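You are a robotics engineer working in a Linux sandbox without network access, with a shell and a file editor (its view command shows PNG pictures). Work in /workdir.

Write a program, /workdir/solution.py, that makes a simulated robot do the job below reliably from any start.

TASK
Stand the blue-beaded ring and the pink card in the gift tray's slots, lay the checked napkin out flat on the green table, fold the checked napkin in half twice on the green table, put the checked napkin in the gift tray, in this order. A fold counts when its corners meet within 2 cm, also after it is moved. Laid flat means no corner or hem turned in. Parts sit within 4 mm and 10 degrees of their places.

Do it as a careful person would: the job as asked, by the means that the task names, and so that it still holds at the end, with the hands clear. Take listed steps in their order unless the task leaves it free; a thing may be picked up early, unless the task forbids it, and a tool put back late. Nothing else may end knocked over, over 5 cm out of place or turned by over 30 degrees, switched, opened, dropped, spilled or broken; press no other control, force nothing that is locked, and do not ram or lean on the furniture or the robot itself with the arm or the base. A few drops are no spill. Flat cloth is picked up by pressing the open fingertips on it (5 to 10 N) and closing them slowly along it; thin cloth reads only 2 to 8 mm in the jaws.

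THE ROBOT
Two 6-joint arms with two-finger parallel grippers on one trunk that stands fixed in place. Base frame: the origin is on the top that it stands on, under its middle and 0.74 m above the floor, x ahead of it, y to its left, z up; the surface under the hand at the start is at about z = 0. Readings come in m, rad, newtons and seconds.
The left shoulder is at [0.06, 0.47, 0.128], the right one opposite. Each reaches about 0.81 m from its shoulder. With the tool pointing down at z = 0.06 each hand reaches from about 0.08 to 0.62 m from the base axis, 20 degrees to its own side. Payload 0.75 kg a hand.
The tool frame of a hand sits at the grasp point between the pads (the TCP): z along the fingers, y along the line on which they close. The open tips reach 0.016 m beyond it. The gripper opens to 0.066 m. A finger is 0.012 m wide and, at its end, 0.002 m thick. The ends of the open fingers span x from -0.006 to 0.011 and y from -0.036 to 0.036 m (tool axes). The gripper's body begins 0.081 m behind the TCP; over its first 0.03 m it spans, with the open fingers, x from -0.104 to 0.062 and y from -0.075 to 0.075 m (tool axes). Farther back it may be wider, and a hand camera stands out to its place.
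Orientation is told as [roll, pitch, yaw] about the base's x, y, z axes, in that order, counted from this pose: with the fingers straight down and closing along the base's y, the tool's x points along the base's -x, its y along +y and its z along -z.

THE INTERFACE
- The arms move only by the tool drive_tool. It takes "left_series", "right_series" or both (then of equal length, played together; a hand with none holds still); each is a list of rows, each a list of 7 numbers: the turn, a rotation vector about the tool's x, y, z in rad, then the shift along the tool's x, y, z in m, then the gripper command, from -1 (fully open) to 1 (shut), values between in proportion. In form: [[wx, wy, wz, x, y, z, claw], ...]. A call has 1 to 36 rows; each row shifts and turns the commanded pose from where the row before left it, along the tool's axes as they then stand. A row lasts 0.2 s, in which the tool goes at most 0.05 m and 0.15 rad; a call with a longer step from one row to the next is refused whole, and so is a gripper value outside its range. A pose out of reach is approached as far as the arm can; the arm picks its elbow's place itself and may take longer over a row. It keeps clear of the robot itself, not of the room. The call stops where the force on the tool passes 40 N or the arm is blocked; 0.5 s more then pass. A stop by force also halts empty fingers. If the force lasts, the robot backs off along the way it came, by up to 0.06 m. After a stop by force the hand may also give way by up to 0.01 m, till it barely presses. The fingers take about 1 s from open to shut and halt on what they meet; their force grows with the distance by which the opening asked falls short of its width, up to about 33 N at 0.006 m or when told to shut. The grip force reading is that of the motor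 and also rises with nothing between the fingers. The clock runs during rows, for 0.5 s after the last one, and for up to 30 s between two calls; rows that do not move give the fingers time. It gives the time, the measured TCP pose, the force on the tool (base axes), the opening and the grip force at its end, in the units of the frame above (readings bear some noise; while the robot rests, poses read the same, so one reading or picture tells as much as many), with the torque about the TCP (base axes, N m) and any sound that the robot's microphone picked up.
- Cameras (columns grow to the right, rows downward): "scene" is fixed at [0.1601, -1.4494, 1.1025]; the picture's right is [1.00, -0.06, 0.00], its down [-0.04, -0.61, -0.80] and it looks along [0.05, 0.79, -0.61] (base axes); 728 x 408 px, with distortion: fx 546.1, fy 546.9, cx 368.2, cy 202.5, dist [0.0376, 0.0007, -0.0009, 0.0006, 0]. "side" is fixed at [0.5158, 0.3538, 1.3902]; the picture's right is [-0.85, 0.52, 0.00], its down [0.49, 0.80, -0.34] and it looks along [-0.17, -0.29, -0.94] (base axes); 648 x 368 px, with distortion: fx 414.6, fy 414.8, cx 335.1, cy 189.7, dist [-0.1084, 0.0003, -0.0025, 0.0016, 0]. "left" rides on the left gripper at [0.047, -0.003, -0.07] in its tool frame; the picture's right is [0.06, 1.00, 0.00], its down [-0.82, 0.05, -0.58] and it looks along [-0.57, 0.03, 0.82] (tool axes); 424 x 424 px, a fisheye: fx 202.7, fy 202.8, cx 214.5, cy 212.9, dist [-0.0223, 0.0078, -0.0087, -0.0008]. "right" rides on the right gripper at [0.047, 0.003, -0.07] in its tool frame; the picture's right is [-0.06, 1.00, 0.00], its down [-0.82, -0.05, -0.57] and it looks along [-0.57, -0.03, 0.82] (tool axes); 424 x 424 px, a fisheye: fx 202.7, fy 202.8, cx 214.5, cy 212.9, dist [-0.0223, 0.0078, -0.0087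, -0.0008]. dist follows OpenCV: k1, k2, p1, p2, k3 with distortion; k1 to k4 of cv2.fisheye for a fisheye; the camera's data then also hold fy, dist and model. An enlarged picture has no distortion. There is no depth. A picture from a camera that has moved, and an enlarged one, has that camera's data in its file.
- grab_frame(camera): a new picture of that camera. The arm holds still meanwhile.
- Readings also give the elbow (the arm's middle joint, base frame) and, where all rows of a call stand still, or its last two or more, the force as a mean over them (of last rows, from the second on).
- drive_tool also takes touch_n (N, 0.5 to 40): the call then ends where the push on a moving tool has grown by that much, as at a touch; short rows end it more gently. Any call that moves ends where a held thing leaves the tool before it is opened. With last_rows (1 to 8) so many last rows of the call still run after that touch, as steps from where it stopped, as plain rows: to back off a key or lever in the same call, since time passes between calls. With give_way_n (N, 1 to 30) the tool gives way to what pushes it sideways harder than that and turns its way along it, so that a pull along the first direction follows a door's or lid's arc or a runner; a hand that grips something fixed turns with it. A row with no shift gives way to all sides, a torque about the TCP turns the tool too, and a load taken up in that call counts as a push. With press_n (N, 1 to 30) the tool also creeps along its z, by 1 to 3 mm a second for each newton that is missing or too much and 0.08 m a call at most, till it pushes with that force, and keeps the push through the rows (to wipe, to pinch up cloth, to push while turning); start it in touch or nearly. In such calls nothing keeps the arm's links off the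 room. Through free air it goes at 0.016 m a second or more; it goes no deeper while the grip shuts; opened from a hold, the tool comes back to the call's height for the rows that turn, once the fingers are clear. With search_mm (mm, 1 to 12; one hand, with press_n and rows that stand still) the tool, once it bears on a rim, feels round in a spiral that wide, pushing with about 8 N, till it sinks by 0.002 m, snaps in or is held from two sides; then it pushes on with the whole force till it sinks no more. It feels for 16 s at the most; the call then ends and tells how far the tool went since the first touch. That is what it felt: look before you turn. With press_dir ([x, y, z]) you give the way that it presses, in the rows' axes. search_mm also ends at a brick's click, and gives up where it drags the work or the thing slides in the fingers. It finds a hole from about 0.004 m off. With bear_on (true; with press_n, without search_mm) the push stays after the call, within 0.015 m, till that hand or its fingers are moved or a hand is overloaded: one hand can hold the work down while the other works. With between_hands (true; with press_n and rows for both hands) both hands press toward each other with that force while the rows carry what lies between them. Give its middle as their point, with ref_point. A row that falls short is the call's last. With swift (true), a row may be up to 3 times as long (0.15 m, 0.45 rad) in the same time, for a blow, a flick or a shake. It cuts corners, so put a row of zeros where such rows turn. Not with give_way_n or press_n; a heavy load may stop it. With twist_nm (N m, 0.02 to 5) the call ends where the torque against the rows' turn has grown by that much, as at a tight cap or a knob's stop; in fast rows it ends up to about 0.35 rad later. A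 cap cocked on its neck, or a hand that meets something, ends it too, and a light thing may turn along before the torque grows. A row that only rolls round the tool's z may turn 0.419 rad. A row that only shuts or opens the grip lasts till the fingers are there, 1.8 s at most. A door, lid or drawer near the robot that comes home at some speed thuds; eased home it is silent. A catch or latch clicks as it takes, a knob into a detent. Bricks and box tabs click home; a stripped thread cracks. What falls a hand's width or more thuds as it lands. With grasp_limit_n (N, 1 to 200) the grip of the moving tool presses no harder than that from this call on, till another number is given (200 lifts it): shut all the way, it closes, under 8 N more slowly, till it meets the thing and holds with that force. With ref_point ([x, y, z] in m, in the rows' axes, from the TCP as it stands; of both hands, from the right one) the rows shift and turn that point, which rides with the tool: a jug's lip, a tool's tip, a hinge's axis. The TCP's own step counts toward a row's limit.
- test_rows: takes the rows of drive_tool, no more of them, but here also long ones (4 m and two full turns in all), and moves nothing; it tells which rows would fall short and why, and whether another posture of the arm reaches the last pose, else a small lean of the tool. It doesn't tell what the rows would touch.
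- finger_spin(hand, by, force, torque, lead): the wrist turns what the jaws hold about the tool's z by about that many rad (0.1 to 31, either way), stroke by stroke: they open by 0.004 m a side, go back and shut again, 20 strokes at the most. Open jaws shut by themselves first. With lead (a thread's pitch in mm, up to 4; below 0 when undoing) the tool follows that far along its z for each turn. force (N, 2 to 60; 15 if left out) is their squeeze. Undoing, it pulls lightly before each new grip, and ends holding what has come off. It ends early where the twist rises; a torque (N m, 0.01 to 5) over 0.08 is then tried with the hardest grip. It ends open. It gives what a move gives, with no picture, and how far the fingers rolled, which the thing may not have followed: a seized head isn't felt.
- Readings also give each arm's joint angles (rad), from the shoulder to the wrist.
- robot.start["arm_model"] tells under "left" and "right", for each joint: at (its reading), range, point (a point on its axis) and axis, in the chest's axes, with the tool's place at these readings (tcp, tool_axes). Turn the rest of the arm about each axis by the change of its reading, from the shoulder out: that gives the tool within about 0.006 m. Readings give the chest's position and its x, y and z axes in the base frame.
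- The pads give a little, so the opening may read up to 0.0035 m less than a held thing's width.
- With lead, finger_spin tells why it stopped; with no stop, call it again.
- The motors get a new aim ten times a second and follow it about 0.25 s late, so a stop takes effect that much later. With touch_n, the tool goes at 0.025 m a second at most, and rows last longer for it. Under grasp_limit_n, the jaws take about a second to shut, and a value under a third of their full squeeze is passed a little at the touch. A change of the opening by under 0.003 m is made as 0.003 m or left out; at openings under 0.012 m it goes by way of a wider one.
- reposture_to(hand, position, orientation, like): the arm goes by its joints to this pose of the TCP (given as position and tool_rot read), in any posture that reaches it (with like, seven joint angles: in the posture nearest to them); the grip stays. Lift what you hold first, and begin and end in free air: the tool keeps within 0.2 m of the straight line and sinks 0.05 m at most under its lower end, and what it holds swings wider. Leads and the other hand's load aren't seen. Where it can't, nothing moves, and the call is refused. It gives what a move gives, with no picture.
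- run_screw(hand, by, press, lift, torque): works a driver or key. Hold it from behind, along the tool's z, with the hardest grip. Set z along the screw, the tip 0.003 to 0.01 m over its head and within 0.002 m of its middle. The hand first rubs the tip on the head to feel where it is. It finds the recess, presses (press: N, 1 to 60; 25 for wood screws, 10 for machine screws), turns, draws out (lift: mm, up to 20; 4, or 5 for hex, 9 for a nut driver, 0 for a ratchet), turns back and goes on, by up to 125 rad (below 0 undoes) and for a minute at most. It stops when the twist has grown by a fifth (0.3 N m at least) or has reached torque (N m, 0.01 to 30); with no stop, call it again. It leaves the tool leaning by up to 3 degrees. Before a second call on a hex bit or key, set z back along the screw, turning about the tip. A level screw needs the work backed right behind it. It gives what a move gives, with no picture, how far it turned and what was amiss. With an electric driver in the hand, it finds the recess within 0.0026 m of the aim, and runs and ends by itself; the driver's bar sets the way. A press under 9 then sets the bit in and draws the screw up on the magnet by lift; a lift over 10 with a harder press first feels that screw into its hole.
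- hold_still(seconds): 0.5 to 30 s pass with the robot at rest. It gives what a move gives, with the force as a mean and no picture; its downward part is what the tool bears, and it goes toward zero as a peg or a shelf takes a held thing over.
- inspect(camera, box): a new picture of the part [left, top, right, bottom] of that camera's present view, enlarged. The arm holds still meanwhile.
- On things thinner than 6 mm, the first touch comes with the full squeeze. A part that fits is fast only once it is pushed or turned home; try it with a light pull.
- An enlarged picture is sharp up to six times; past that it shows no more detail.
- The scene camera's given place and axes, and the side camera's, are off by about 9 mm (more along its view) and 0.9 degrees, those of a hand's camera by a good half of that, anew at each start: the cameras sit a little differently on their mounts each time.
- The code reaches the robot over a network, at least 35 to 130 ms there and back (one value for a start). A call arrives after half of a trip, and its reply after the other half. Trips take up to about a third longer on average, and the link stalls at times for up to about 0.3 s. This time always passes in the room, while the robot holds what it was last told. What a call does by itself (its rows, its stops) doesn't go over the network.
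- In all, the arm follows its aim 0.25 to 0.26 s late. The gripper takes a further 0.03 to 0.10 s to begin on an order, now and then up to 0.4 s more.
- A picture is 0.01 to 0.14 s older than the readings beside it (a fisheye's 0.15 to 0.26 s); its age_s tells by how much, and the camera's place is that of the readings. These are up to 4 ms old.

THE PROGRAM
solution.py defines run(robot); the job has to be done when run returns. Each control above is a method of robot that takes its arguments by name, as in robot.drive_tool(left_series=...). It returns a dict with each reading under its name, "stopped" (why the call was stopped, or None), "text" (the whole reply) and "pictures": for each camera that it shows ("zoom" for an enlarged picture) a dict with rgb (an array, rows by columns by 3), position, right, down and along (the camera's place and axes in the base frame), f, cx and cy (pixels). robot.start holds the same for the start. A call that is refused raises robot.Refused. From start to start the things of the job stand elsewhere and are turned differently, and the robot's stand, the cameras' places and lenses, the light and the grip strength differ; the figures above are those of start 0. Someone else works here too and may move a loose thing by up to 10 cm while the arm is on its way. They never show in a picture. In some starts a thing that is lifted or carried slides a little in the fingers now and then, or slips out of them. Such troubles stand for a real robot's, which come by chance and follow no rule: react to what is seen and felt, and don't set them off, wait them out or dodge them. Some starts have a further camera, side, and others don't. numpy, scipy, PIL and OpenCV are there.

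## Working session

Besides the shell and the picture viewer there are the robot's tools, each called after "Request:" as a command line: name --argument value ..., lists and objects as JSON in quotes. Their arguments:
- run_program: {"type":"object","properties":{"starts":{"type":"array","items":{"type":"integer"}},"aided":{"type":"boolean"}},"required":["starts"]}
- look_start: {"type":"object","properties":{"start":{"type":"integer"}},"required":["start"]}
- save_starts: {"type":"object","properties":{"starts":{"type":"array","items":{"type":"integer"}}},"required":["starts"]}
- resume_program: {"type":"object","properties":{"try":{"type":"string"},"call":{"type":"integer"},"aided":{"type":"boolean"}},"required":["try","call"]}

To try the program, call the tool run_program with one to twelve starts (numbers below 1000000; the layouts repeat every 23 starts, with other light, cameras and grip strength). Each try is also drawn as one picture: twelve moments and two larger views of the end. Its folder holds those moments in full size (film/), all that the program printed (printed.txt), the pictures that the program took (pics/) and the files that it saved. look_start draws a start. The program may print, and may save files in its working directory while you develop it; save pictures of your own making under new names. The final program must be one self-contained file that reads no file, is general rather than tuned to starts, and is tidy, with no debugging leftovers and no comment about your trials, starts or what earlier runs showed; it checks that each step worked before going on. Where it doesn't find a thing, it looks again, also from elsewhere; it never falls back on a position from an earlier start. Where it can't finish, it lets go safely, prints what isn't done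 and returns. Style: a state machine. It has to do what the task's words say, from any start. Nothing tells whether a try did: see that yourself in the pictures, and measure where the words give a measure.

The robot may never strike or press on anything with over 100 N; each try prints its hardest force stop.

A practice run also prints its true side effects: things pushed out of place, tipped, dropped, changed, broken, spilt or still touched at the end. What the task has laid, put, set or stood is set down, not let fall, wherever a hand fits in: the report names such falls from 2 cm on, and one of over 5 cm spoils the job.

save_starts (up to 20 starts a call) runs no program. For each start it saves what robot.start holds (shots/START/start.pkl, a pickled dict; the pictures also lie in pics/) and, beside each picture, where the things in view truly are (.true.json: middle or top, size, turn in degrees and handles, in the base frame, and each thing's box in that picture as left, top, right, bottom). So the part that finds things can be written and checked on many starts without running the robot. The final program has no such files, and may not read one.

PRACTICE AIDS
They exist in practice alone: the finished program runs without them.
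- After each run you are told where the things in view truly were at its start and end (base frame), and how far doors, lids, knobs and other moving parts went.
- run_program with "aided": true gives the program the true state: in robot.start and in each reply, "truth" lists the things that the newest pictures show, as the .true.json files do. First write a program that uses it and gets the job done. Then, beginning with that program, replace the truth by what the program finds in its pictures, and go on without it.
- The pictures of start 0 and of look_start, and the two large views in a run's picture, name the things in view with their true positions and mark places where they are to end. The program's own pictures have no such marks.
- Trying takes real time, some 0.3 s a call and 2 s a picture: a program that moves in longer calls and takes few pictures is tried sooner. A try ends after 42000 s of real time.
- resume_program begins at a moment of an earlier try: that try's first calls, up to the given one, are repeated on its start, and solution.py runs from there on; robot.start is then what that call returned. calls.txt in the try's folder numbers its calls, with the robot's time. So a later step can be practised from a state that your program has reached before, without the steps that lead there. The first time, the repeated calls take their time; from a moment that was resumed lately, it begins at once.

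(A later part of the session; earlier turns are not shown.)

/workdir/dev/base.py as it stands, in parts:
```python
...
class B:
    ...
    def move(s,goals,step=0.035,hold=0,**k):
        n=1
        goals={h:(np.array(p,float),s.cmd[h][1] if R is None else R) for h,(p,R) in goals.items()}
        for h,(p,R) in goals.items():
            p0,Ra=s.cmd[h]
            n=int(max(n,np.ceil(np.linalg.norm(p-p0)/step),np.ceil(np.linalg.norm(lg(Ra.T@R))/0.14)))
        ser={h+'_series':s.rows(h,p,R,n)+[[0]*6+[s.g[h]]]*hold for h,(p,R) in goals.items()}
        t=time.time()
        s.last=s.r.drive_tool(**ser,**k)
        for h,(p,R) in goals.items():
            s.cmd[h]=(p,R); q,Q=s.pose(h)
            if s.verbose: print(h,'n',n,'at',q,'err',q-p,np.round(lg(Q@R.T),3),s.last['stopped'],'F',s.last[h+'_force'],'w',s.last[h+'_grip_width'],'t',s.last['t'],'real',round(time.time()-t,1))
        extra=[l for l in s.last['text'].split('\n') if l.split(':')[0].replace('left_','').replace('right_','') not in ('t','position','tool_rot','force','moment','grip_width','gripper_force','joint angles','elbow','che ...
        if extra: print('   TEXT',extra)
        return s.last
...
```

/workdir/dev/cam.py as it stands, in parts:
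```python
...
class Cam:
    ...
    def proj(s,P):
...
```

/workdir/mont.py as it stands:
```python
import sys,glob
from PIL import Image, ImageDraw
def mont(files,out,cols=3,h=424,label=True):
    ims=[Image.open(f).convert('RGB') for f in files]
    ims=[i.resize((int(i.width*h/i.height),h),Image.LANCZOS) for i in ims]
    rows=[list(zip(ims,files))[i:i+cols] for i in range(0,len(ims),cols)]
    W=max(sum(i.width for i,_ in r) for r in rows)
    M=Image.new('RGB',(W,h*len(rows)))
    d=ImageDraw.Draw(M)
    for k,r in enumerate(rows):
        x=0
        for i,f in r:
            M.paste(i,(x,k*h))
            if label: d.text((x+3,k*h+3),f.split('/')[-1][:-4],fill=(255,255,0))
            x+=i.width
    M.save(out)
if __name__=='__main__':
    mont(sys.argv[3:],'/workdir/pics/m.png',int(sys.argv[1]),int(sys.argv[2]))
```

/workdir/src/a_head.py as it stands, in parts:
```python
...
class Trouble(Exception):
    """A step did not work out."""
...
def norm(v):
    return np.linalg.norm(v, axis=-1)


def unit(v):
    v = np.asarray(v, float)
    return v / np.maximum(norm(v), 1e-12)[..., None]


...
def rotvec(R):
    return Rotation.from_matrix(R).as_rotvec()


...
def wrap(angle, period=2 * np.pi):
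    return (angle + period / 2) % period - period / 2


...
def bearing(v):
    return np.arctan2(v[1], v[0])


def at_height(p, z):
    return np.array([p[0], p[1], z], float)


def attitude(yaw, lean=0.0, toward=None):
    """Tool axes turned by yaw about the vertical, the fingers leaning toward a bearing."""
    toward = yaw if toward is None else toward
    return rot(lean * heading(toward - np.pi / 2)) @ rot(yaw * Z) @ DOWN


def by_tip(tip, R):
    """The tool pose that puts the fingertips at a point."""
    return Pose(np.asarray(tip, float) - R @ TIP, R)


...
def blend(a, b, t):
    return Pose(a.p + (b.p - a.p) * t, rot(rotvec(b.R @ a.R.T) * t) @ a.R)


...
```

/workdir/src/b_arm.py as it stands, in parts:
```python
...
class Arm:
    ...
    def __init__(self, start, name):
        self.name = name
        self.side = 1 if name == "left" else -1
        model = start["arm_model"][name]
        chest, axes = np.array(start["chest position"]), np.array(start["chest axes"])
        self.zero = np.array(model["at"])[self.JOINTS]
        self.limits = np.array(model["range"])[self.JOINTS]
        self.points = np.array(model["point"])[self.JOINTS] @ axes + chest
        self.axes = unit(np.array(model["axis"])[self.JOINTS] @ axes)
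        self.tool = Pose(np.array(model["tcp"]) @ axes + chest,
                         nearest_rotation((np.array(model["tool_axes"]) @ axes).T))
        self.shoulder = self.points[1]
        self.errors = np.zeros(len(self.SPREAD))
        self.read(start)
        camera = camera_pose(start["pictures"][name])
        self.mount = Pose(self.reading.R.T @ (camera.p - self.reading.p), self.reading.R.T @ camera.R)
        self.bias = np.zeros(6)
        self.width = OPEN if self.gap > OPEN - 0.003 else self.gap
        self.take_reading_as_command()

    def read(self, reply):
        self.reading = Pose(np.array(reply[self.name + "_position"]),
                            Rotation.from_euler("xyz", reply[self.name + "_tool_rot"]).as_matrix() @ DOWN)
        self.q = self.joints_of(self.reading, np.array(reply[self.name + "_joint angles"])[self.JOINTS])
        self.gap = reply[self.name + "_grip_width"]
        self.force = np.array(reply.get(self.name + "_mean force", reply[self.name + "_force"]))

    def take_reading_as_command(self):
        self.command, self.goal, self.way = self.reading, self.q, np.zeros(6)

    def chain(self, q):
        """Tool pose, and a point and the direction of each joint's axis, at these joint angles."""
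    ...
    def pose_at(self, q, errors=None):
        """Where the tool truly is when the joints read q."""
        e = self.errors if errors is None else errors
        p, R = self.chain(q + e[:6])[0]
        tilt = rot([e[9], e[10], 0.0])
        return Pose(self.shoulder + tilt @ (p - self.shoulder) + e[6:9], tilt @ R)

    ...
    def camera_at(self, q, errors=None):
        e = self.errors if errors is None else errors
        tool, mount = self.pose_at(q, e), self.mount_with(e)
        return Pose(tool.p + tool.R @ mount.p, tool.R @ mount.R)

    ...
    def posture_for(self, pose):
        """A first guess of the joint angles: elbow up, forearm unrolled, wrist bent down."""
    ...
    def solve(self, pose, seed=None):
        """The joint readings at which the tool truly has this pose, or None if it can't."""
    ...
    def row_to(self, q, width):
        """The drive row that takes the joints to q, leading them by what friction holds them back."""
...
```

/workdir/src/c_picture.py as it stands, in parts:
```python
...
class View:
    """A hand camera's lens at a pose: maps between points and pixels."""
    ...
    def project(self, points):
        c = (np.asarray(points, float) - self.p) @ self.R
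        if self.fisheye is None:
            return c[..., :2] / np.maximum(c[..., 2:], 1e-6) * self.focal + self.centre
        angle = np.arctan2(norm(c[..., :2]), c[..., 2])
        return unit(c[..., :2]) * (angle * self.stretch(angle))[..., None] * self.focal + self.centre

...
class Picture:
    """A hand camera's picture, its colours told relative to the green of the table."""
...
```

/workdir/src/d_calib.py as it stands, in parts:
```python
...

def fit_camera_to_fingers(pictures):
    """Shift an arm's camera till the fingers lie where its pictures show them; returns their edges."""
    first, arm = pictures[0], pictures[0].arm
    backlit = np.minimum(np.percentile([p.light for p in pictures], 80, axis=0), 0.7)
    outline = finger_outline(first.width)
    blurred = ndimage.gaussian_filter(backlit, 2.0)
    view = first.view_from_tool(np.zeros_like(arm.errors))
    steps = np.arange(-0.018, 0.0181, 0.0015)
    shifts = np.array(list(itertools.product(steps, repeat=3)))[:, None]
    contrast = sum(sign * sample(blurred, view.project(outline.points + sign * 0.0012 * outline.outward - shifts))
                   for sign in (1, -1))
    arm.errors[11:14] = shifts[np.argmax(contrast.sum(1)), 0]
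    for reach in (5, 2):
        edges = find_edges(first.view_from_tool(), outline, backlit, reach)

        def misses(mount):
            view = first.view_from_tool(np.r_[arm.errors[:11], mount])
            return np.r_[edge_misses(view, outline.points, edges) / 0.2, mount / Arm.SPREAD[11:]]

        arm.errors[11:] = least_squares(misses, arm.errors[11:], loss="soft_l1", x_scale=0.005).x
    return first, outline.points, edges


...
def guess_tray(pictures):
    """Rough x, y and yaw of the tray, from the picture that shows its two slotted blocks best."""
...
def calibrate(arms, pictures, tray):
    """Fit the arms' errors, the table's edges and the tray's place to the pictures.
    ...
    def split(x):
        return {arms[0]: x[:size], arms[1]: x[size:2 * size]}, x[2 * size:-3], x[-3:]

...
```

```bash
cd /workdir/src && cat > e_body.py <<'E'
from d_calib import *

# ---------------------------------------------------------------------------- motion

ROW_SHIFT, ROW_TURN, ROWS = 0.032, 0.11, 36     # longest row that is planned, and rows in a call


class Stopped(Trouble):
    """The robot ended a move early."""


class Body:
    """Moves both arms by poses that the tools truly are to have, and takes pictures."""

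    def __init__(self, robot):
        self.robot = robot
        self.left, self.right = self.arms = [Arm(robot.start, name) for name in ("left", "right")]
        self.greens = {}

    def other(self, arm):
        return self.right if arm is self.left else self.left

    def note(self, reply):
        for arm in self.arms:
            arm.read(reply)
        return reply

    def synchronise(self, arm):
        """Make the arm's commanded pose known, by sending it to where it is."""
        like = np.insert(arm.q, 2, 0.0)
        turn = Rotation.from_matrix(arm.reading.R @ DOWN).as_euler("xyz")
        arm.take_reading_as_command()
        self.note(self.robot.reposture_to(hand=arm.name, position=arm.reading.p.tolist(),
                                          orientation=turn.tolist(), like=like.tolist()))

    def play(self, tracks, **options):
        """Run tracks, each a list of joint angles and openings; a short one waits at its end."""
        length = max(len(track) for track in tracks.values())
        for first in range(0, length, ROWS):
            rows = range(first, min(first + ROWS, length))
            series = {arm.name + "_series": [arm.row_to(*track[min(i, len(track) - 1)]) for i in rows]
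                      for arm, track in tracks.items()}
            reply = self.note(self.robot.drive_tool(**series, **options))
            if reply["stopped"] or "approached as far as" in reply["text"]:
                for arm in self.arms:
                    arm.take_reading_as_command()
                raise Stopped(reply["stopped"] or "a row fell short")

    @staticmethod
    def rows_between(a, b, step=ROW_SHIFT):
        return int(max(1, np.ceil(norm(b.p - a.p) / step), np.ceil(norm(rotvec(b.R @ a.R.T)) / ROW_TURN)))

    @staticmethod
    def track(arm, poses, width=None):
        q, track = arm.goal, []
        for pose in poses:
            q = arm.solve(pose, q)
            if q is None:
                raise Trouble(f"the {arm.name} hand can't reach {np.round(pose.p, 3)}")
            track.append((q, arm.width if width is None else width))
        return track

    def follow(self, paths, step=ROW_SHIFT, widths=None, rest=0, **options):
        """Take the tools in straight lines through lists of poses that are equally long."""
        corners = {arm: [arm.aim] + list(path) for arm, path in paths.items()}
        poses = {arm: [] for arm in paths}
        for k in range(min(len(path) for path in paths.values())):
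            count = max(self.rows_between(*corner[k:k + 2], step) for corner in corners.values())
            for arm, corner in corners.items():
                poses[arm] += [blend(*corner[k:k + 2], (i + 1) / count) for i in range(count)]
        self.play({arm: self.track(arm, path + path[-1:] * rest, (widths or {}).get(arm))
                   for arm, path in poses.items()}, **options)

    def move(self, poses, **options):
        self.follow({arm: [pose] for arm, pose in poses.items()}, **options)

    def swing(self, postures, widths=None, rest=0):
        """Take the arms to these joint angles, each joint at an even pace."""
        count = 1
        for arm, q in postures.items():
            way = [arm.pose_at(arm.goal + (q - arm.goal) * t) for t in np.linspace(0, 1, 11)]
            pace = max(max(norm(b.p - a.p) / ROW_SHIFT, norm(rotvec(b.R @ a.R.T)) / ROW_TURN)
                       for a, b in zip(way, way[1:]))
            count = max(count, int(np.ceil(10 * pace)))
        self.play({arm: [(arm.goal + (q - arm.goal) * min(1, (i + 1) / count), (widths or {}).get(arm, arm.width))
                         for i in range(count + rest)] for arm, q in postures.items()})

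    def settle(self, arms, tolerance=0.001, tries=4):
        """Correct arms in free air till their tips are within a tolerance of their aim."""
        for _ in range(tries):
            off = [arm for arm in arms if norm(arm.pose.p - arm.aim.p) > tolerance]
            if not off:
                break
            tracks = {}
            for arm in off:
                tracks[arm] = [(arm.goal, arm.width)]
                arm.bias, arm.goal = arm.bias + arm.goal - arm.q, arm.q
            self.play(tracks)

    def grip(self, widths, pace=None, **options):
        """Set the openings; with a pace, by about so much in each row."""
        count = 1 if pace is None else max(1, int(max(abs(w - arm.width) for arm, w in widths.items()) / pace))
        self.play({arm: [(arm.goal, arm.width + (w - arm.width) * (i + 1) / count) for i in range(count)]
                   for arm, w in widths.items()}, **options)

    def look(self, arm):
        data = self.robot.grab_frame(camera=arm.name)["pictures"][arm.name]
        return Picture(arm, data, self.greens.get(arm))

    def zoom(self, arm, point, radius):
        """An enlarged picture of a ball around a point."""
        view = View(self.robot.start["pictures"][arm.name], arm.camera_at(arm.q))
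        half = view.focal[0] * np.arctan2(radius, norm(point - view.p))
        box = np.clip(view.project(point) + [[-half], [half]], 0, 2 * view.centre.min())
        data = self.robot.inspect(camera=arm.name, box=[int(v) for v in box.ravel()])["pictures"]["zoom"]
        return Picture(arm, data, self.greens.get(arm))


# Tips' x, y (toward the arm's own side) and z, the tool's yaw (inward) and lean, and the lean's bearing.
SURVEY = {"left": [(0.38, 0.33, 0.24, 0.3, 0.0, 0.3), (0.33, 0.34, 0.18, -0.9, 0.0, 0.0),
                   (0.36, 0.25, 0.16, 0.9, -0.3, 0.9), (0.30, 0.22, 0.20, 2.3, -0.1, 0.9),
                   (0.24, 0.12, 0.17, 2.6, 0.2, 2.0), (0.33, 0.00, 0.20, 1.5, 0.35, 1.2),
                   (0.42, -0.08, 0.15, 1.3, 0.75, 1.0), (0.27, -0.12, 0.16, 1.0, 0.7, 1.2)],
          "right": [(0.36, 0.16, 0.22, 0.9, 0.3, 0.9), (0.27, 0.14, 0.17, 2.4, 0.0, 0.9),
                    (0.26, 0.36, 0.24, 0.0, -0.2, 0.5), (0.38, 0.30, 0.14, -0.7, 0.0, 0.0),
                    (0.31, 0.32, 0.17, 0.9, -0.35, 0.6), (0.45, 0.36, 0.19, 0.1, -0.1, 0.3),
                    (0.33, 0.42, 0.20, -1.4, 0.2, -0.8), (0.42, 0.42, 0.13, 2.0, 0.3, 1.5)]}


def survey(body):
    """Pictures of the table from a round of postures."""
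    pictures = []
    for stop in zip(*(SURVEY[arm.name] for arm in body.arms)):
        postures = {}
        for arm, (x, y, z, yaw, lean, toward) in zip(body.arms, stop):
            postures[arm] = arm.solve(by_tip([x, arm.side * y, z], attitude(-arm.side * yaw, lean, -arm.side * toward)))
        body.swing(postures, widths={arm: OPEN for arm in body.arms}, rest=1)
        pictures += [body.look(arm) for arm in body.arms]
    return pictures
E
cd /workdir/dev && python3 - <<'E'
import sys,pickle; sys.path.insert(0,'/workdir/src')
from e_body import *
np.set_printoptions(precision=2,suppress=True,linewidth=160)
st=pickle.load(open('/workdir/shots/4/start.pkl','rb'))
for h in('left','right'):
    arm=Arm(st,h)
    for (x,y,z,yaw,lean,toward) in SURVEY[h]:
        P=by_tip([x, arm.side * y, z], attitude(-arm.side * yaw, lean, -arm.side * toward))
        q=arm.solve(P); print(h,q,arm.posture_for(P)[[0,5]],None if q is None else arm.chain(q)[1][2])
E
```

```text
left [ 0.41 -0.02  1.5   0.    1.66  0.11] [0.41 0.11] [0.11 0.45 0.43]
left [ 0.44 -0.19  1.89  0.    1.44  1.34] [0.44 1.34] [0.06 0.47 0.43]
left [ 0.67  0.28  1.41 -0.07  1.75 -0.23] [ 0.67 -0.23] [0.17 0.38 0.4 ]
left [ 0.82  0.03  1.58 -0.01  1.63 -1.48] [ 0.82 -1.48] [0.11 0.42 0.43]
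left [ 1.01  0.04  1.68  0.17  1.32 -1.62] [ 1.01 -1.57] [0.1  0.41 0.43]
left [ 1.03  0.4   1.09  0.06  1.3  -0.48] [ 1.03 -0.47] [0.15 0.32 0.38]
left [ 0.99  0.58  1.11  0.01  0.7  -0.31] [ 0.99 -0.31] [0.18 0.29 0.35]
left [ 1.23  0.48  1.22 -0.03  0.74  0.25] [1.24 0.23] [0.12 0.29 0.37]
right [ 0.79  0.04  1.52  0.04  1.28 -0.12] [ 0.79 -0.11] [ 0.11 -0.42  0.43]
right [ 1.01  0.12  1.57 -0.    1.46 -1.39] [ 1.01 -1.39] [ 0.11 -0.39  0.42]
right [ 0.5  -0.28  1.79 -0.    1.83  0.49] [0.5  0.49] [ 0.04 -0.48  0.43]
right [0.48 0.04 1.76 0.   1.34 1.18] [0.48 1.18] [ 0.12 -0.44  0.43]
right [ 0.56  0.05  1.7  -0.02  1.74 -0.35] [ 0.56 -0.35] [ 0.12 -0.43  0.43]
right [ 0.27  0.25  1.33 -0.    1.67  0.17] [0.27 0.17] [ 0.19 -0.43  0.4 ]
right [ 0.31 -0.35  1.98 -0.18  1.42  1.73] [0.31 1.7 ] [ 0.02 -0.48  0.43]
right [-0.03  0.03  1.84  0.31  1.27 -2.12] [-0.03 -2.01] [ 0.13 -0.47  0.43]
```

```bash
cd /workdir/dev && cat > harness.py <<'E'
import sys,os,time,pickle,glob
sys.path.insert(0,'/workdir/src')
import numpy as np
np.set_printoptions(precision=4,suppress=True,linewidth=200)
class Dev:
    """logs calls; keeps the newest truth"""
    def __init__(s,robot,base=0):
        s._r=robot; s.start=robot.start; s.Refused=robot.Refused; s.n=base; s.truth={}; s.body=None; s.moves=[]; s.t=robot.start.get('t',0); s.t0=time.time()
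        s._truth(robot.start)
    def _truth(s,r):
        for t in r.get('truth') or []: s.truth[t['name']+('_top' if 'top' in t else '')]=t
    def __getattr__(s,name):
        f=getattr(s._r,name)
        def call(**k):
            r=f(**k); s.n+=1; s._truth(r); s.t=r.get('t',s.t)
            if name=='drive_tool' and s.body:
                s.moves.append({a.name:dict(goal=a.goal,way=a.way,bias=a.bias.copy(),cmd=a.command,q=np.array(r[a.name+'_joint angles'])[a.JOINTS],F=r[a.name+'_force'],moved=a.name+'_series' in k,rows=len(k.get(a.name+'_series',[]))) for a in s.body.arms})
            if 'text' in r and name not in('grab_frame','inspect'):
                std=('t','position','tool_rot','force','moment','grip_width','gripper_force','joint angles','elbow','chest position','chest axes','mean force','stops so far','hardest press of base, trunk or arm so far')
                ex=[l for l in r['text'].split('\n') if l.split(':')[0].replace('left_','').replace('right_','') not in std and 'joints allow' not in l]
                if ex: print('   !!',s.n,ex)
            return r
        return call
    def save(s,name,obj):
        b=s.body; b.robot=None
        pickle.dump((s.n,s.start,s.truth,b,obj),open(name+'.pkl','wb')); b.robot=s
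        print('CHECKPOINT',name,'call',s.n,'t',s.t,'real',round(time.time()-s.t0))
def begin(robot):
    sys.stdout=open('out.txt','w',buffering=1)
    return Dev(robot)
def resume(robot,path):
    d=begin(robot); d.n,d.start,T,d.body,obj=pickle.load(open(path,'rb')); d.truth={**T,**d.truth}; d.body.robot=d
    return d,d.body,obj
def film(d,tag,cams=('side','scene'),at=None,half=0.25):
    import cv2
    from cam import Cam
    for c in cams:
        if c not in d.start['pictures']: continue
        C=Cam(d.start['pictures'][c]); at=np.array([0.35,0.05,0.1] if at is None else at); u=C.proj(at); h=C.f[0]*half/np.linalg.norm(at-C.p); H,W=C.rgb.shape[:2]
        box=[int(max(0,u[0]-h*1.2)),int(max(0,u[1]-h)),int(min(W,u[0]+h*1.2)),int(min(H,u[1]+h))]
        im=d.inspect(camera=c,box=box)['pictures']['zoom']['rgb']
        os.makedirs('v',exist_ok=True); cv2.imwrite(f'v/{d.n:03d}_{tag}_{c}.png',im[...,::-1])
def keep(d,tag,pic):
    import cv2
    os.makedirs('v',exist_ok=True); cv2.imwrite(f'v/{d.n:03d}_{tag}_{pic.arm.name}.png',pic.data['rgb'][...,::-1])
E
cat > /workdir/solution.py <<'E'
import sys; sys.path.insert(0,'/workdir/dev')
from harness import *
from e_body import *
def run(robot):
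    d=begin(robot); b=d.body=Body(d); L,R=b.arms
    for a in b.arms: b.synchronise(a)
    pics=survey(b)
    tray=guess_tray(pics); table,tray,m=calibrate(b.arms,pics,tray)
    for a in b.arms: b.greens[a]=np.median([p.green for p in pics if p.arm is a],0)
    print(table,tray,m,[a.errors for a in b.arms])
    b.swing({L:L.solve(by_tip([0.35,0.3,0.2],attitude(-0.5))),R:R.solve(by_tip([0.3,-0.25,0.2],attitude(0.7)))},rest=1)
    d.save('calib',(pics,table,tray))
    nap=d.truth['checked napkin']; c=np.array(nap['own_corners'][3]); out=unit(at_height(c-nap['centre'],0))
    p=at_height(c-0.022*out,0)
    yaw=bearing(out); yaw=wrap(yaw-bearing(p-L.shoulder),np.pi)+bearing(p-L.shoulder)
    A=attitude(yaw)
    b.swing({L:L.solve(by_tip(p+0.10*Z,A))},widths={L:0.036})
    b.move({L:by_tip(p+0.02*Z,A)}); b.settle([L]); print('tip',L.tip,p); keep(d,'above',b.look(L))
    for z in(0.008,0.004,0,-0.004):
        b.move({L:by_tip(p+z*Z,A)},rest=2); print(z,L.tip,L.force)
    keep(d,'press',b.look(L))
    b.grip({L:0},pace=0.005); b.grip({L:0}); print('gap',L.gap,L.tip)
    keep(d,'shut',b.look(L))
    b.move({L:by_tip(p+0.06*Z,A)},step=0.02); print('gap',L.gap); keep(d,'lift',b.look(L)); film(d,'lift',at=p,half=0.12)
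    b.move({L:by_tip([0.42,0.3,0.25],attitude(-0.4,0.5))},step=0.02)
    b.move({L:by_tip([0.42,0.15,0.46],attitude(-0.7,1.2))},step=0.02,rest=3); print('gap',L.gap)
    keep(d,'hang',b.look(R)); film(d,'hang',at=[0.42,0.15,0.25],half=0.3)
    print(d.truth['checked napkin'],L.tip)
    d.save('hang',None); pickle.dump(d.moves,open('moves.pkl','wb'))
E
```

```text
(no output)
```

Request:
run_program --starts '[3,7]' --aided true

```text
start 3: the program ran to its end; ended at 80 s after 51 calls; force stops 0; side effects: gift napkin is still touched; picture: runs/006_start3/film.png
truly, at the start (base frame, m): blue-beaded ring middle [0.13, 0.253, 0.038], turned 119.0 degrees; pink card middle [0.211, 0.435, 0.038], turned -80.0 degrees; checked napkin middle [0.406, 0.308, 0.025], its own corners [[0.299, 0.316, 0.018], [0.372, 0.226, 0.001], [0.402, 0.239, 0.015], [0.446, 0.439, 0.005]], 20% lying open; green table top [0.33, 0.005, 0.0], turned -90.0 degrees; gift tray top [0.305, -0.33, 0.005], turned -90.0 degrees; gift tray middle [0.33, -0.33, 0.016], turned -90.0 degrees; ring block middle [0.21, 0.275, 0.015], turned -90.0 degrees; card stand middle [0.212, 0.435, 0.013], turned -80.0 degrees; fretwork pane middle [0.142, -0.7, 0.053], turned 0.0 degrees; fretwork pane middle [0.142, -0.75, 0.053], turned 0.0 degrees; pink votive middle [0.28, -0.85, 0.03], turned -90.0 degrees; pane block middle [0.142, -0.775, 0.013], turned -90.0 degrees; fretwork pane middle [0.142, -0.8, 0.053], turned 0.0 degrees
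truly, at the end (base frame, m): blue-beaded ring middle [0.13, 0.253, 0.038], turned 119.0 degrees; pink card middle [0.211, 0.435, 0.038], turned -80.0 degrees; checked napkin middle [0.414, 0.149, 0.249], its own corners [[0.455, 0.184, 0.152], [0.406, 0.126, 0.032], [0.395, 0.091, 0.203], [0.435, 0.142, 0.48]], 12% lying open; green table top [0.33, 0.005, 0.0], turned -90.0 degrees; gift tray top [0.305, -0.33, 0.005], turned -90.0 degrees; gift tray middle [0.33, -0.33, 0.016], turned -90.0 degrees

start 7: the program crashed; ended at 60 s after 40 calls; force stops 0; side effects: gift napkin is still touched; picture: runs/006_start7/film.png
truly, at the start (base frame, m): blue-beaded ring middle [0.242, 0.183, 0.038], turned -169.0 degrees; pink card middle [0.23, 0.407, 0.038], turned -85.0 degrees; checked napkin middle [0.437, 0.374, 0.023], its own corners [[0.34, 0.39, 0.002], [0.407, 0.3, 0.001], [0.397, 0.301, 0.001], [0.528, 0.487, 0.002]], 21% lying open; green table top [0.33, 0.005, 0.0], turned -90.0 degrees; gift tray top [0.305, -0.33, 0.005], turned -90.0 degrees; ring block middle [0.21, 0.275, 0.015], turned -90.0 degrees; card stand middle [0.231, 0.407, 0.013], turned -85.0 degrees; gift tray middle [0.33, -0.33, 0.016], turned -90.0 degrees
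truly, at the end (base frame, m): blue-beaded ring middle [0.242, 0.183, 0.038], turned -169.0 degrees; pink card middle [0.23, 0.407, 0.038], turned -85.0 degrees; checked napkin middle [0.439, 0.377, 0.021], its own corners [[0.34, 0.39, 0.001], [0.407, 0.3, 0.001], [0.398, 0.303, 0.001], [0.536, 0.479, 0.001]], 21% lying open; gift tray top [0.305, -0.33, 0.005], turned -90.0 degrees; gift tray middle [0.33, -0.33, 0.016], turned -90.0 degrees; card stand middle [0.231, 0.407, 0.013], turned -85.0 degrees; ring block middle [0.21, 0.275, 0.015], turned -90.0 degrees
Traceback (most recent call last):
  File "solution.py", line 22, in run
    b.grip({L:0},pace=0.005); b.grip({L:0}); print('gap',L.gap,L.tip)
    ~~~~~~^^^^^^^^^^^^^^^^^^
  File "/workdir/src/e_body.py", line 103, in grip
    self.play({arm: [(arm.goal, arm.width + (w - arm.width) * (i + 1) / count) for i in range(count)]
    ~~~~~~~~~^^^^^^^^^^^^^^^^^^^^^^^^^^^^^^^^^^^^^^^^^^^^^^^^^^^^^^^^^^^^^^^^^^^^^^^^^^^^^^^^^^^^^^^^
  File "/workdir/src/e_body.py", line 47, in play
    raise Stopped(reply["stopped"] or "a row fell short")
e_body.Stopped: stopped in row 6 (left hand): the held thing left the tool; the commanded pose is now the measured one
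```

```bash
cd /workdir; cut -c1-300 runs/006_start3/out.txt; tail -n +4 runs/006_start7/out.txt | cut -c1-300; python3 mont.py 4 380 runs/006_start3/v/*.png runs/006_start7/v/*hang*png
```

```text
[0.0028 0.7495 0.6313 0.0773 0.622 ] [ 0.3389 -0.3314  0.0056] 0.18353024734192727 [array([-0.0128,  0.0156, -0.0179,  0.0224, -0.0011,  0.0421,  0.0002,  0.0021,  0.0011, -0.0021, -0.0086,  0.0001, -0.003 , -0.0047,  0.0013,  0.0017,  0.0057]), array([ 0.0048,  0.0057, -0.0102, -0.0051, -0.0363, -0
CHECKPOINT calib call 27 t 46.6 real 118
tip [0.4384 0.4174 0.0195] [0.4396 0.418  0.    ]
0.008 [0.4386 0.418  0.0118] [ 1.23 -0.54  2.86]
0.004 [0.4394 0.418  0.008 ] [ 0.87 -0.15  3.25]
0 [0.4395 0.4181 0.0045] [ 0.74 -0.36  3.83]
-0.004 [0.4414 0.4176 0.004 ] [-0.03 -0.74 11.62]
gap 0.0062 [0.4419 0.4172 0.0044]
gap 0.002
gap 0.0022
{'name': 'checked napkin', 'centre': [0.415, 0.149, 0.249], 'corners': [[0.424, 0.077, 0.198], [0.51, 0.14, 0.151], [0.372, 0.227, 0.144], [0.34, 0.162, 0.101]], 'top_z': 0.483, 'own_corners': [[0.456, 0.187, 0.152], [0.408, 0.126, 0.032], [0.394, 0.09, 0.203], [0.435, 0.142, 0.48]], 'lies_open': 0.
CHECKPOINT hang call 51 t 79.1 real 481
0.008 [0.5157 0.4707 0.0132] [ 2.28 -0.37  1.47]
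0.004 [0.5169 0.4707 0.0101] [ 0.96 -0.2   2.98]
0 [0.517  0.4706 0.0065] [ 1.22 -0.2   2.95]
-0.004 [0.5174 0.4706 0.0025] [0.24 0.24 2.81]
   !! 40 ['stopped in row 6 (left hand): the held thing left the tool; the commanded pose is now the measured one']Traceback (most recent call last):
  File "/workdir/mont.py", line 18, in <module>
    mont(sys.argv[3:],'/workdir/pics/m.png',int(sys.argv[1]),int(sys.argv[2]))
    ~~~~^^^^^^^^^^^^^^^^^^^^^^^^^^^^^^^^^^^^^^^^^^^^^^^^^^^^^^^^^^^^^^^^^^^^^^
  File "/workdir/mont.py", line 4, in mont
    ims=[Image.open(f).convert('RGB') for f in files]
         ~~~~~~~~~~^^^
    fp = builtins.open(filename, "rb")
FileNotFoundError: [Errno 2] No such file or directory: 'runs/006_start7/v/*hang*png'
```

View /workdir/pics/m.png

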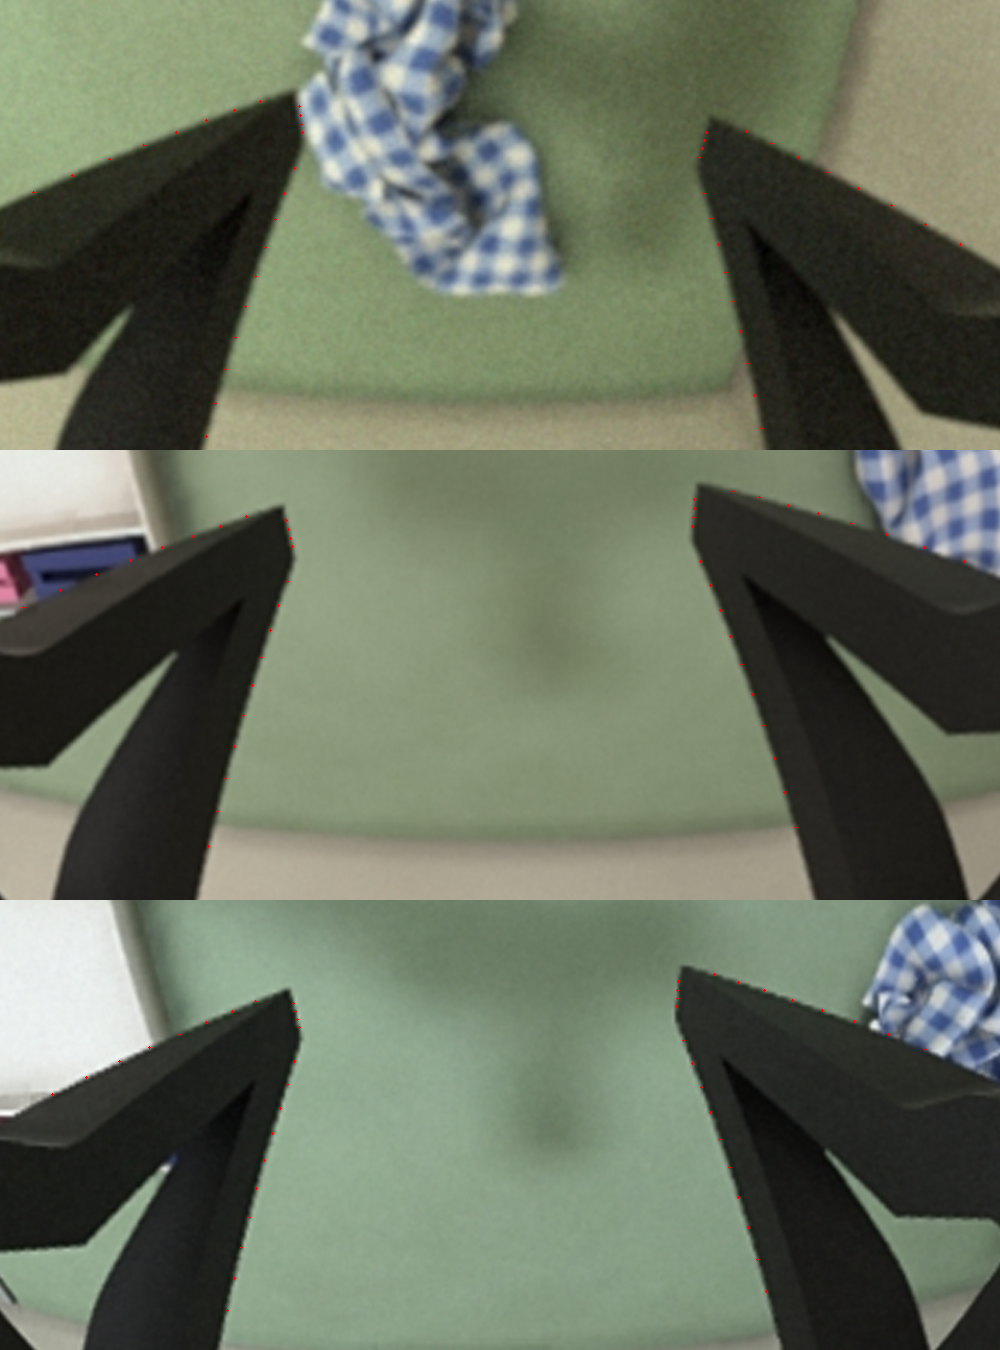

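```bash
cd /workdir; sed -i 's/^    mont(sys.argv\[3:\]/    import os; os.system("rm -f \/workdir\/pics\/m.png")\n    mont([f for f in sys.argv[3:] if os.path.exists(f)]/' mont.py; python3 mont.py 4 330 runs/006_start3/v/*.png runs/006_start7/v/*png; cat runs/006_start3/calls.txt | tr '\n' ';' | cut -c 500-
```

```text
s grab_frame;26 37.1 s grab_frame;27 46.6 s drive_tool;28 50.8 s drive_tool;29 52.0 s drive_tool;30 52.8 s drive_tool;31 53.6 s drive_tool;32 54.4 s drive_tool;33 55.3 s drive_tool;34 55.4 s grab_frame;35 56.6 s drive_tool;36 57.8 s drive_tool;37 59.1 s drive_tool;38 60.3 s drive_tool;39 60.4 s grab_frame;40 68.6 s drive_tool;41 69.4 s drive_tool;42 69.5 s grab_frame;43 71.0 s drive_tool;44 71.1 s grab_frame;45 71.2 s inspect;46 71.4 s inspect;47 75.3 s drive_tool;48 79.1 s drive_tool;49 79.2 s grab_frame;50 79.4 s inspect;51 79.5 s inspect;
```

View /workdir/pics/m.png

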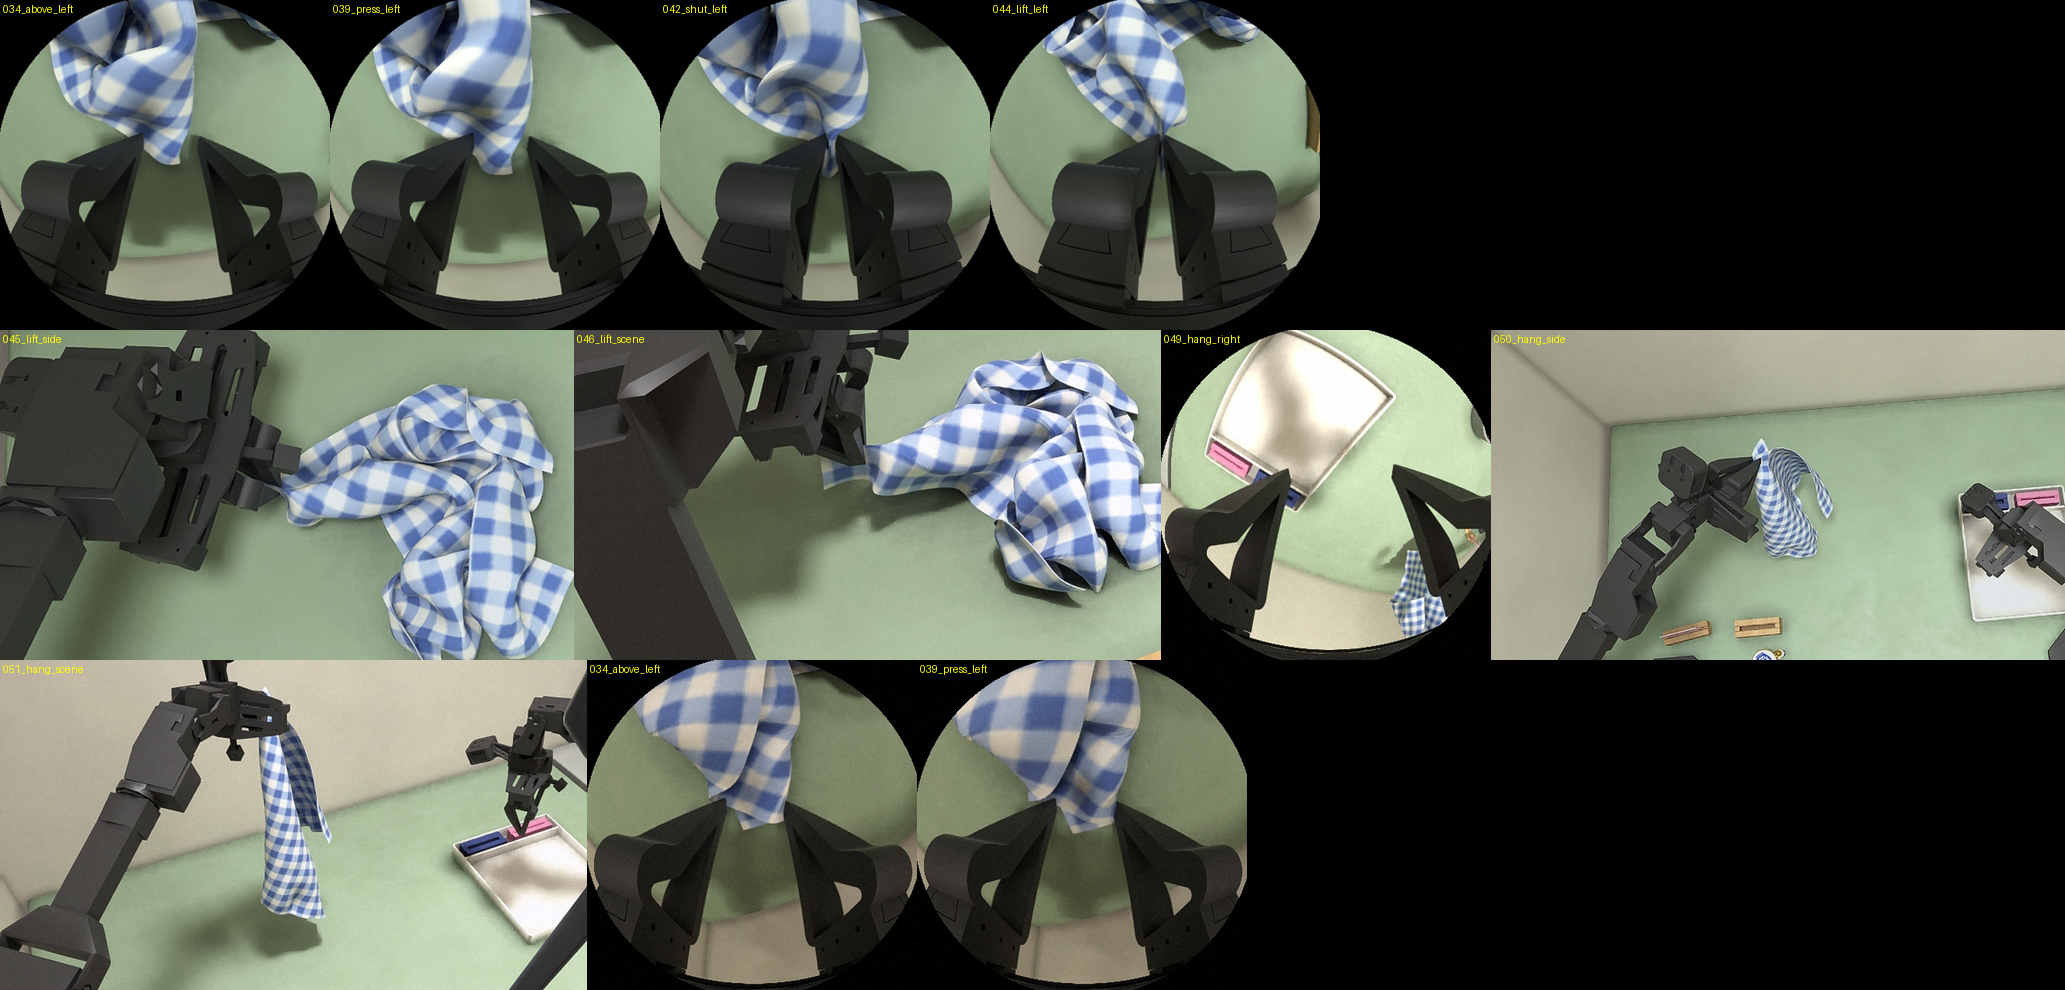

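```bash
cd /workdir/dev; which gcc cc clang g++ tcc; python3 -c "import numba" ; python3 - <<'E'
from harness import *
import e_body
np.set_printoptions(precision=0,suppress=True,linewidth=200)
M=pickle.load(open('/workdir/runs/006_start3/moves.pkl','rb'))
for h in('left','right'):
  prev=None
  for m in M:
    m=m[h]
    if m['moved']:
        if prev is not None: print(h[0],'%2d'%m['rows'],'dgoal',np.clip((m['goal']-prev['goal'])*1e3,-99,99),'way',m['way'],'cmd-q',(m['goal']+m['bias']+m['way']*e_body.Arm.FRICTION_LAG-m['q'])*1e3,'goal-q',(m['goal']-m['q'])*1e3)
        prev=m
E
```

```text
l 15 dgoal [ 26. -99.  99.   1. -99.  99.] way [ 1. -1.  1.  1. -1.  1.] cmd-q [  6. -24.  -3.  -0.  -1.   6.] goal-q [  2. -14. -11.  -4.   3.   2.]
l 23 dgoal [ 99.  99. -99. -68.  99. -99.] way [ 1.  1. -1. -1.  1. -1.] cmd-q [ 3. -5. -9.  1.  2. -4.] goal-q [ -1. -15.  -1.   5.  -2.   0.]
l 14 dgoal [ 99. -99.  99.  59. -99. -99.] way [ 1. -1.  1.  1. -1. -1.] cmd-q [  6. -27.  -5.   0.   0.  -5.] goal-q [  2. -17. -13.  -4.   4.  -1.]
l 16 dgoal [ 99.  11.  96.  99. -99. -99.] way [ 1.  1.  1.  1. -1. -1.] cmd-q [ 2. -3. -2.  4. -5. -3.] goal-q [ -2. -13. -10.   0.  -1.   1.]
l 12 dgoal [ 15.  99. -99. -99. -13.  99.] way [ 1.  1. -1. -1. -1.  1.] cmd-q [ 3. -9. -7.  0. -7.  7.] goal-q [ -1. -19.   1.   4.  -3.   3.]
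l 16 dgoal [-38.  99.  19. -51. -99.  99.] way [-1.  1.  1. -1. -1.  1.] cmd-q [-1. -7. -4. -7. -5.  8.] goal-q [  3. -17. -12.  -3.  -1.   4.]
l 33 dgoal [ 99. -98.  99. -43.  41.  99.] way [ 1. -1.  1. -1.  1.  1.] cmd-q [  3. -49.   1.   2.  -3.   1.] goal-q [ -1. -39.  -7.   6.  -7.  -3.]
l 17 dgoal [-99. -99.  99.  14.  99. -99.] way [-1. -1.  1.  1.  1. -1.] cmd-q [ -5. -34.   2.   3.   3.  -4.] goal-q [ -1. -24.  -6.  -1.  -1.  -0.]
l 17 dgoal [-99.  99.  88.  -3. -99.  99.] way [-1.  1.  1. -1. -1.  1.] cmd-q [-6. -3.  4.  1. -8.  2.] goal-q [ -2. -13.  -4.   5.  -4.  -2.]
l  3 dgoal [ -0.  99.  99.  -0. -99.  -0.] way [-1.  1.  1. -1. -1.  1.] cmd-q [-3. -0.  1.  1. -5.  0.] goal-q [  1. -10.  -7.   5.  -1.  -3.]
l  1 dgoal [0. 0. 0. 0. 0. 0.] way [-0. -1. -1.  1. -1. -1.] cmd-q [  2. -33. -10.   4.  -2.  -4.] goal-q [  1. -12.   6.  -7.   2.   7.]
l  1 dgoal [0. 0. 0. 0. 0. 0.] way [ 1. -1.  1. -1.  1.  1.] cmd-q [  3. -36.   2.  -2.   6.   4.] goal-q [-2. -2. -1.  0. -1. -0.]
l  1 dgoal [0. 0. 0. 0. 0. 0.] way [-1. -1. -1. -0.  1.  0.] cmd-q [ -6. -36.  -6.   3.  -0.  -1.] goal-q [-1. -0.  9.  1. -6. -0.]
l  1 dgoal [0. 0. 0. 0. 0. 0.] way [-1. -1.  1.  1. -1. -1.] cmd-q [ -3. -34.   4.   1.  -8.   3.] goal-q [ 3.  2. -3. -9. -1.  9.]
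l  3 dgoal [ -0.  23.  13.  -0. -36.  -0.] way [-1.  1.  1.  1. -1. -1.] cmd-q [-3. -1. -1.  3. -4.  3.] goal-q [ 3. 15. -8. -7.  2.  9.]
l  3 dgoal [ -0.   8.   4.  -0. -12.  -0.] way [-1.  1.  1.  1. -1. -1.] cmd-q [-3. -2.  1.  3. -2.  3.] goal-q [ 3. 14. -7. -7.  5.  9.]
l  3 dgoal [ -0.   8.   4.  -0. -12.  -0.] way [-1.  1.  1.  1. -1. -1.] cmd-q [-3. -1.  2.  3. -4.  3.] goal-q [ 3. 15. -5. -7.  3.  9.]
l  3 dgoal [ -0.   8.   4.  -0. -12.  -0.] way [-1.  1.  1.  1. -1. -1.] cmd-q [-3.  7.  3.  3. -4.  3.] goal-q [ 3. 23. -4. -7.  2.  9.]
l  7 dgoal [0. 0. 0. 0. 0. 0.] way [-1.  1.  1.  1. -1. -1.] cmd-q [-1.  7.  3. -1. -2. -1.] goal-q [  5.  23.  -4. -11.   4.   5.]
l  1 dgoal [0. 0. 0. 0. 0. 0.] way [-1.  1.  1.  1. -1. -1.] cmd-q [-1.  7.  3. -1. -1. -1.] goal-q [  5.  23.  -4. -11.   5.   5.]
l  4 dgoal [  0. -99. -80.   0.  99.   0.] way [-1. -1. -1.  1.  1. -1.] cmd-q [ -0. -35. -10.   1.   4.  -1.] goal-q [ 5.  1. -2. -9.  2.  5.]
l 16 dgoal [ 99. -99. -97. -30.  -7. -99.] way [ 1. -1. -1.  1.  1. -1.] cmd-q [  2. -32.  -9.   5.  -1.  -9.] goal-q [-0.  4. -0. -4. -3. -3.]
l 16 dgoal [ 99.  13. -99. -31. -99.  -2.] way [ 1.  1. -1. -1. -1. -1.] cmd-q [  2.  -5.  -7.  -0. -15.  -0.] goal-q [-0. 11.  1. -2. -8.  6.]
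r 15 dgoal [ 99.  76.  42. -36.  99. -99.] way [ 1.  1.  1. -1.  1. -1.] cmd-q [ 3. -2.  1. -3. -2. -3.] goal-q [ -1. -12.  -7.   1.  -6.   1.]
r 23 dgoal [-99. -99.  99.   0.  99.  99.] way [-1. -1.  1. -1.  1.  1.] cmd-q [  0. -29.   3.   0.   1.   7.] goal-q [  4. -19.  -5.   3.  -3.   3.]
r 14 dgoal [-17.  99. -26.   1. -99.  99.] way [-1.  1. -1.  1. -1.  1.] cmd-q [  0.  -0. -13.  -0.  -5.   6.] goal-q [  4. -10.  -5.  -2.  -1.   2.]
r 16 dgoal [ 77.   5. -60. -16.  99. -99.] way [ 1.  1. -1. -1.  1. -1.] cmd-q [  3.  -2. -12.  -3.   3.  -7.] goal-q [ -1. -12.  -4.   1.  -1.  -3.]
r 12 dgoal [-99.  99. -99.  13. -72.  99.] way [-1.  1. -1.  1. -1.  1.] cmd-q [ -3.  -5. -11.   2.  -2.   5.] goal-q [  1. -15.  -3.  -2.   2.   1.]
r 16 dgoal [ 36. -99.  99. -99. -99.  99.] way [ 1. -1.  1. -1. -1.  1.] cmd-q [  5. -30.   6.  -4.  -6.   9.] goal-q [  1. -20.  -2.  -0.  -2.   5.]
r 33 dgoal [-99.  99. -99.  99. -99. -99.] way [-1.  1. -1.  1. -1. -1.] cmd-q [ -1.  -1. -11.   2.  -4.  -1.] goal-q [  3. -11.  -3.  -2.   0.   3.]
r 17 dgoal [ 99. -99. -99. -99.  99.  99.] way [ 1. -1. -1. -1.  1.  1.] cmd-q [  7. -33. -13.  -5.   4.  13.] goal-q [  3. -23.  -5.  -1.  -0.   9.]which: no gcc in (/usr/local/sbin:/usr/local/bin:/usr/sbin:/usr/bin:/sbin:/bin)
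which: no cc in (/usr/local/sbin:/usr/local/bin:/usr/sbin:/usr/bin:/sbin:/bin)
which: no clang in (/usr/local/sbin:/usr/local/bin:/usr/sbin:/usr/bin:/sbin:/bin)
which: no g++ in (/usr/local/sbin:/usr/local/bin:/usr/sbin:/usr/bin:/sbin:/bin)
which: no tcc in (/usr/local/sbin:/usr/local/bin:/usr/sbin:/usr/bin:/sbin:/bin)
Traceback (most recent call last):
  File "<string>", line 1, in <module>
    import numba
ModuleNotFoundError: No module named 'numba'
```

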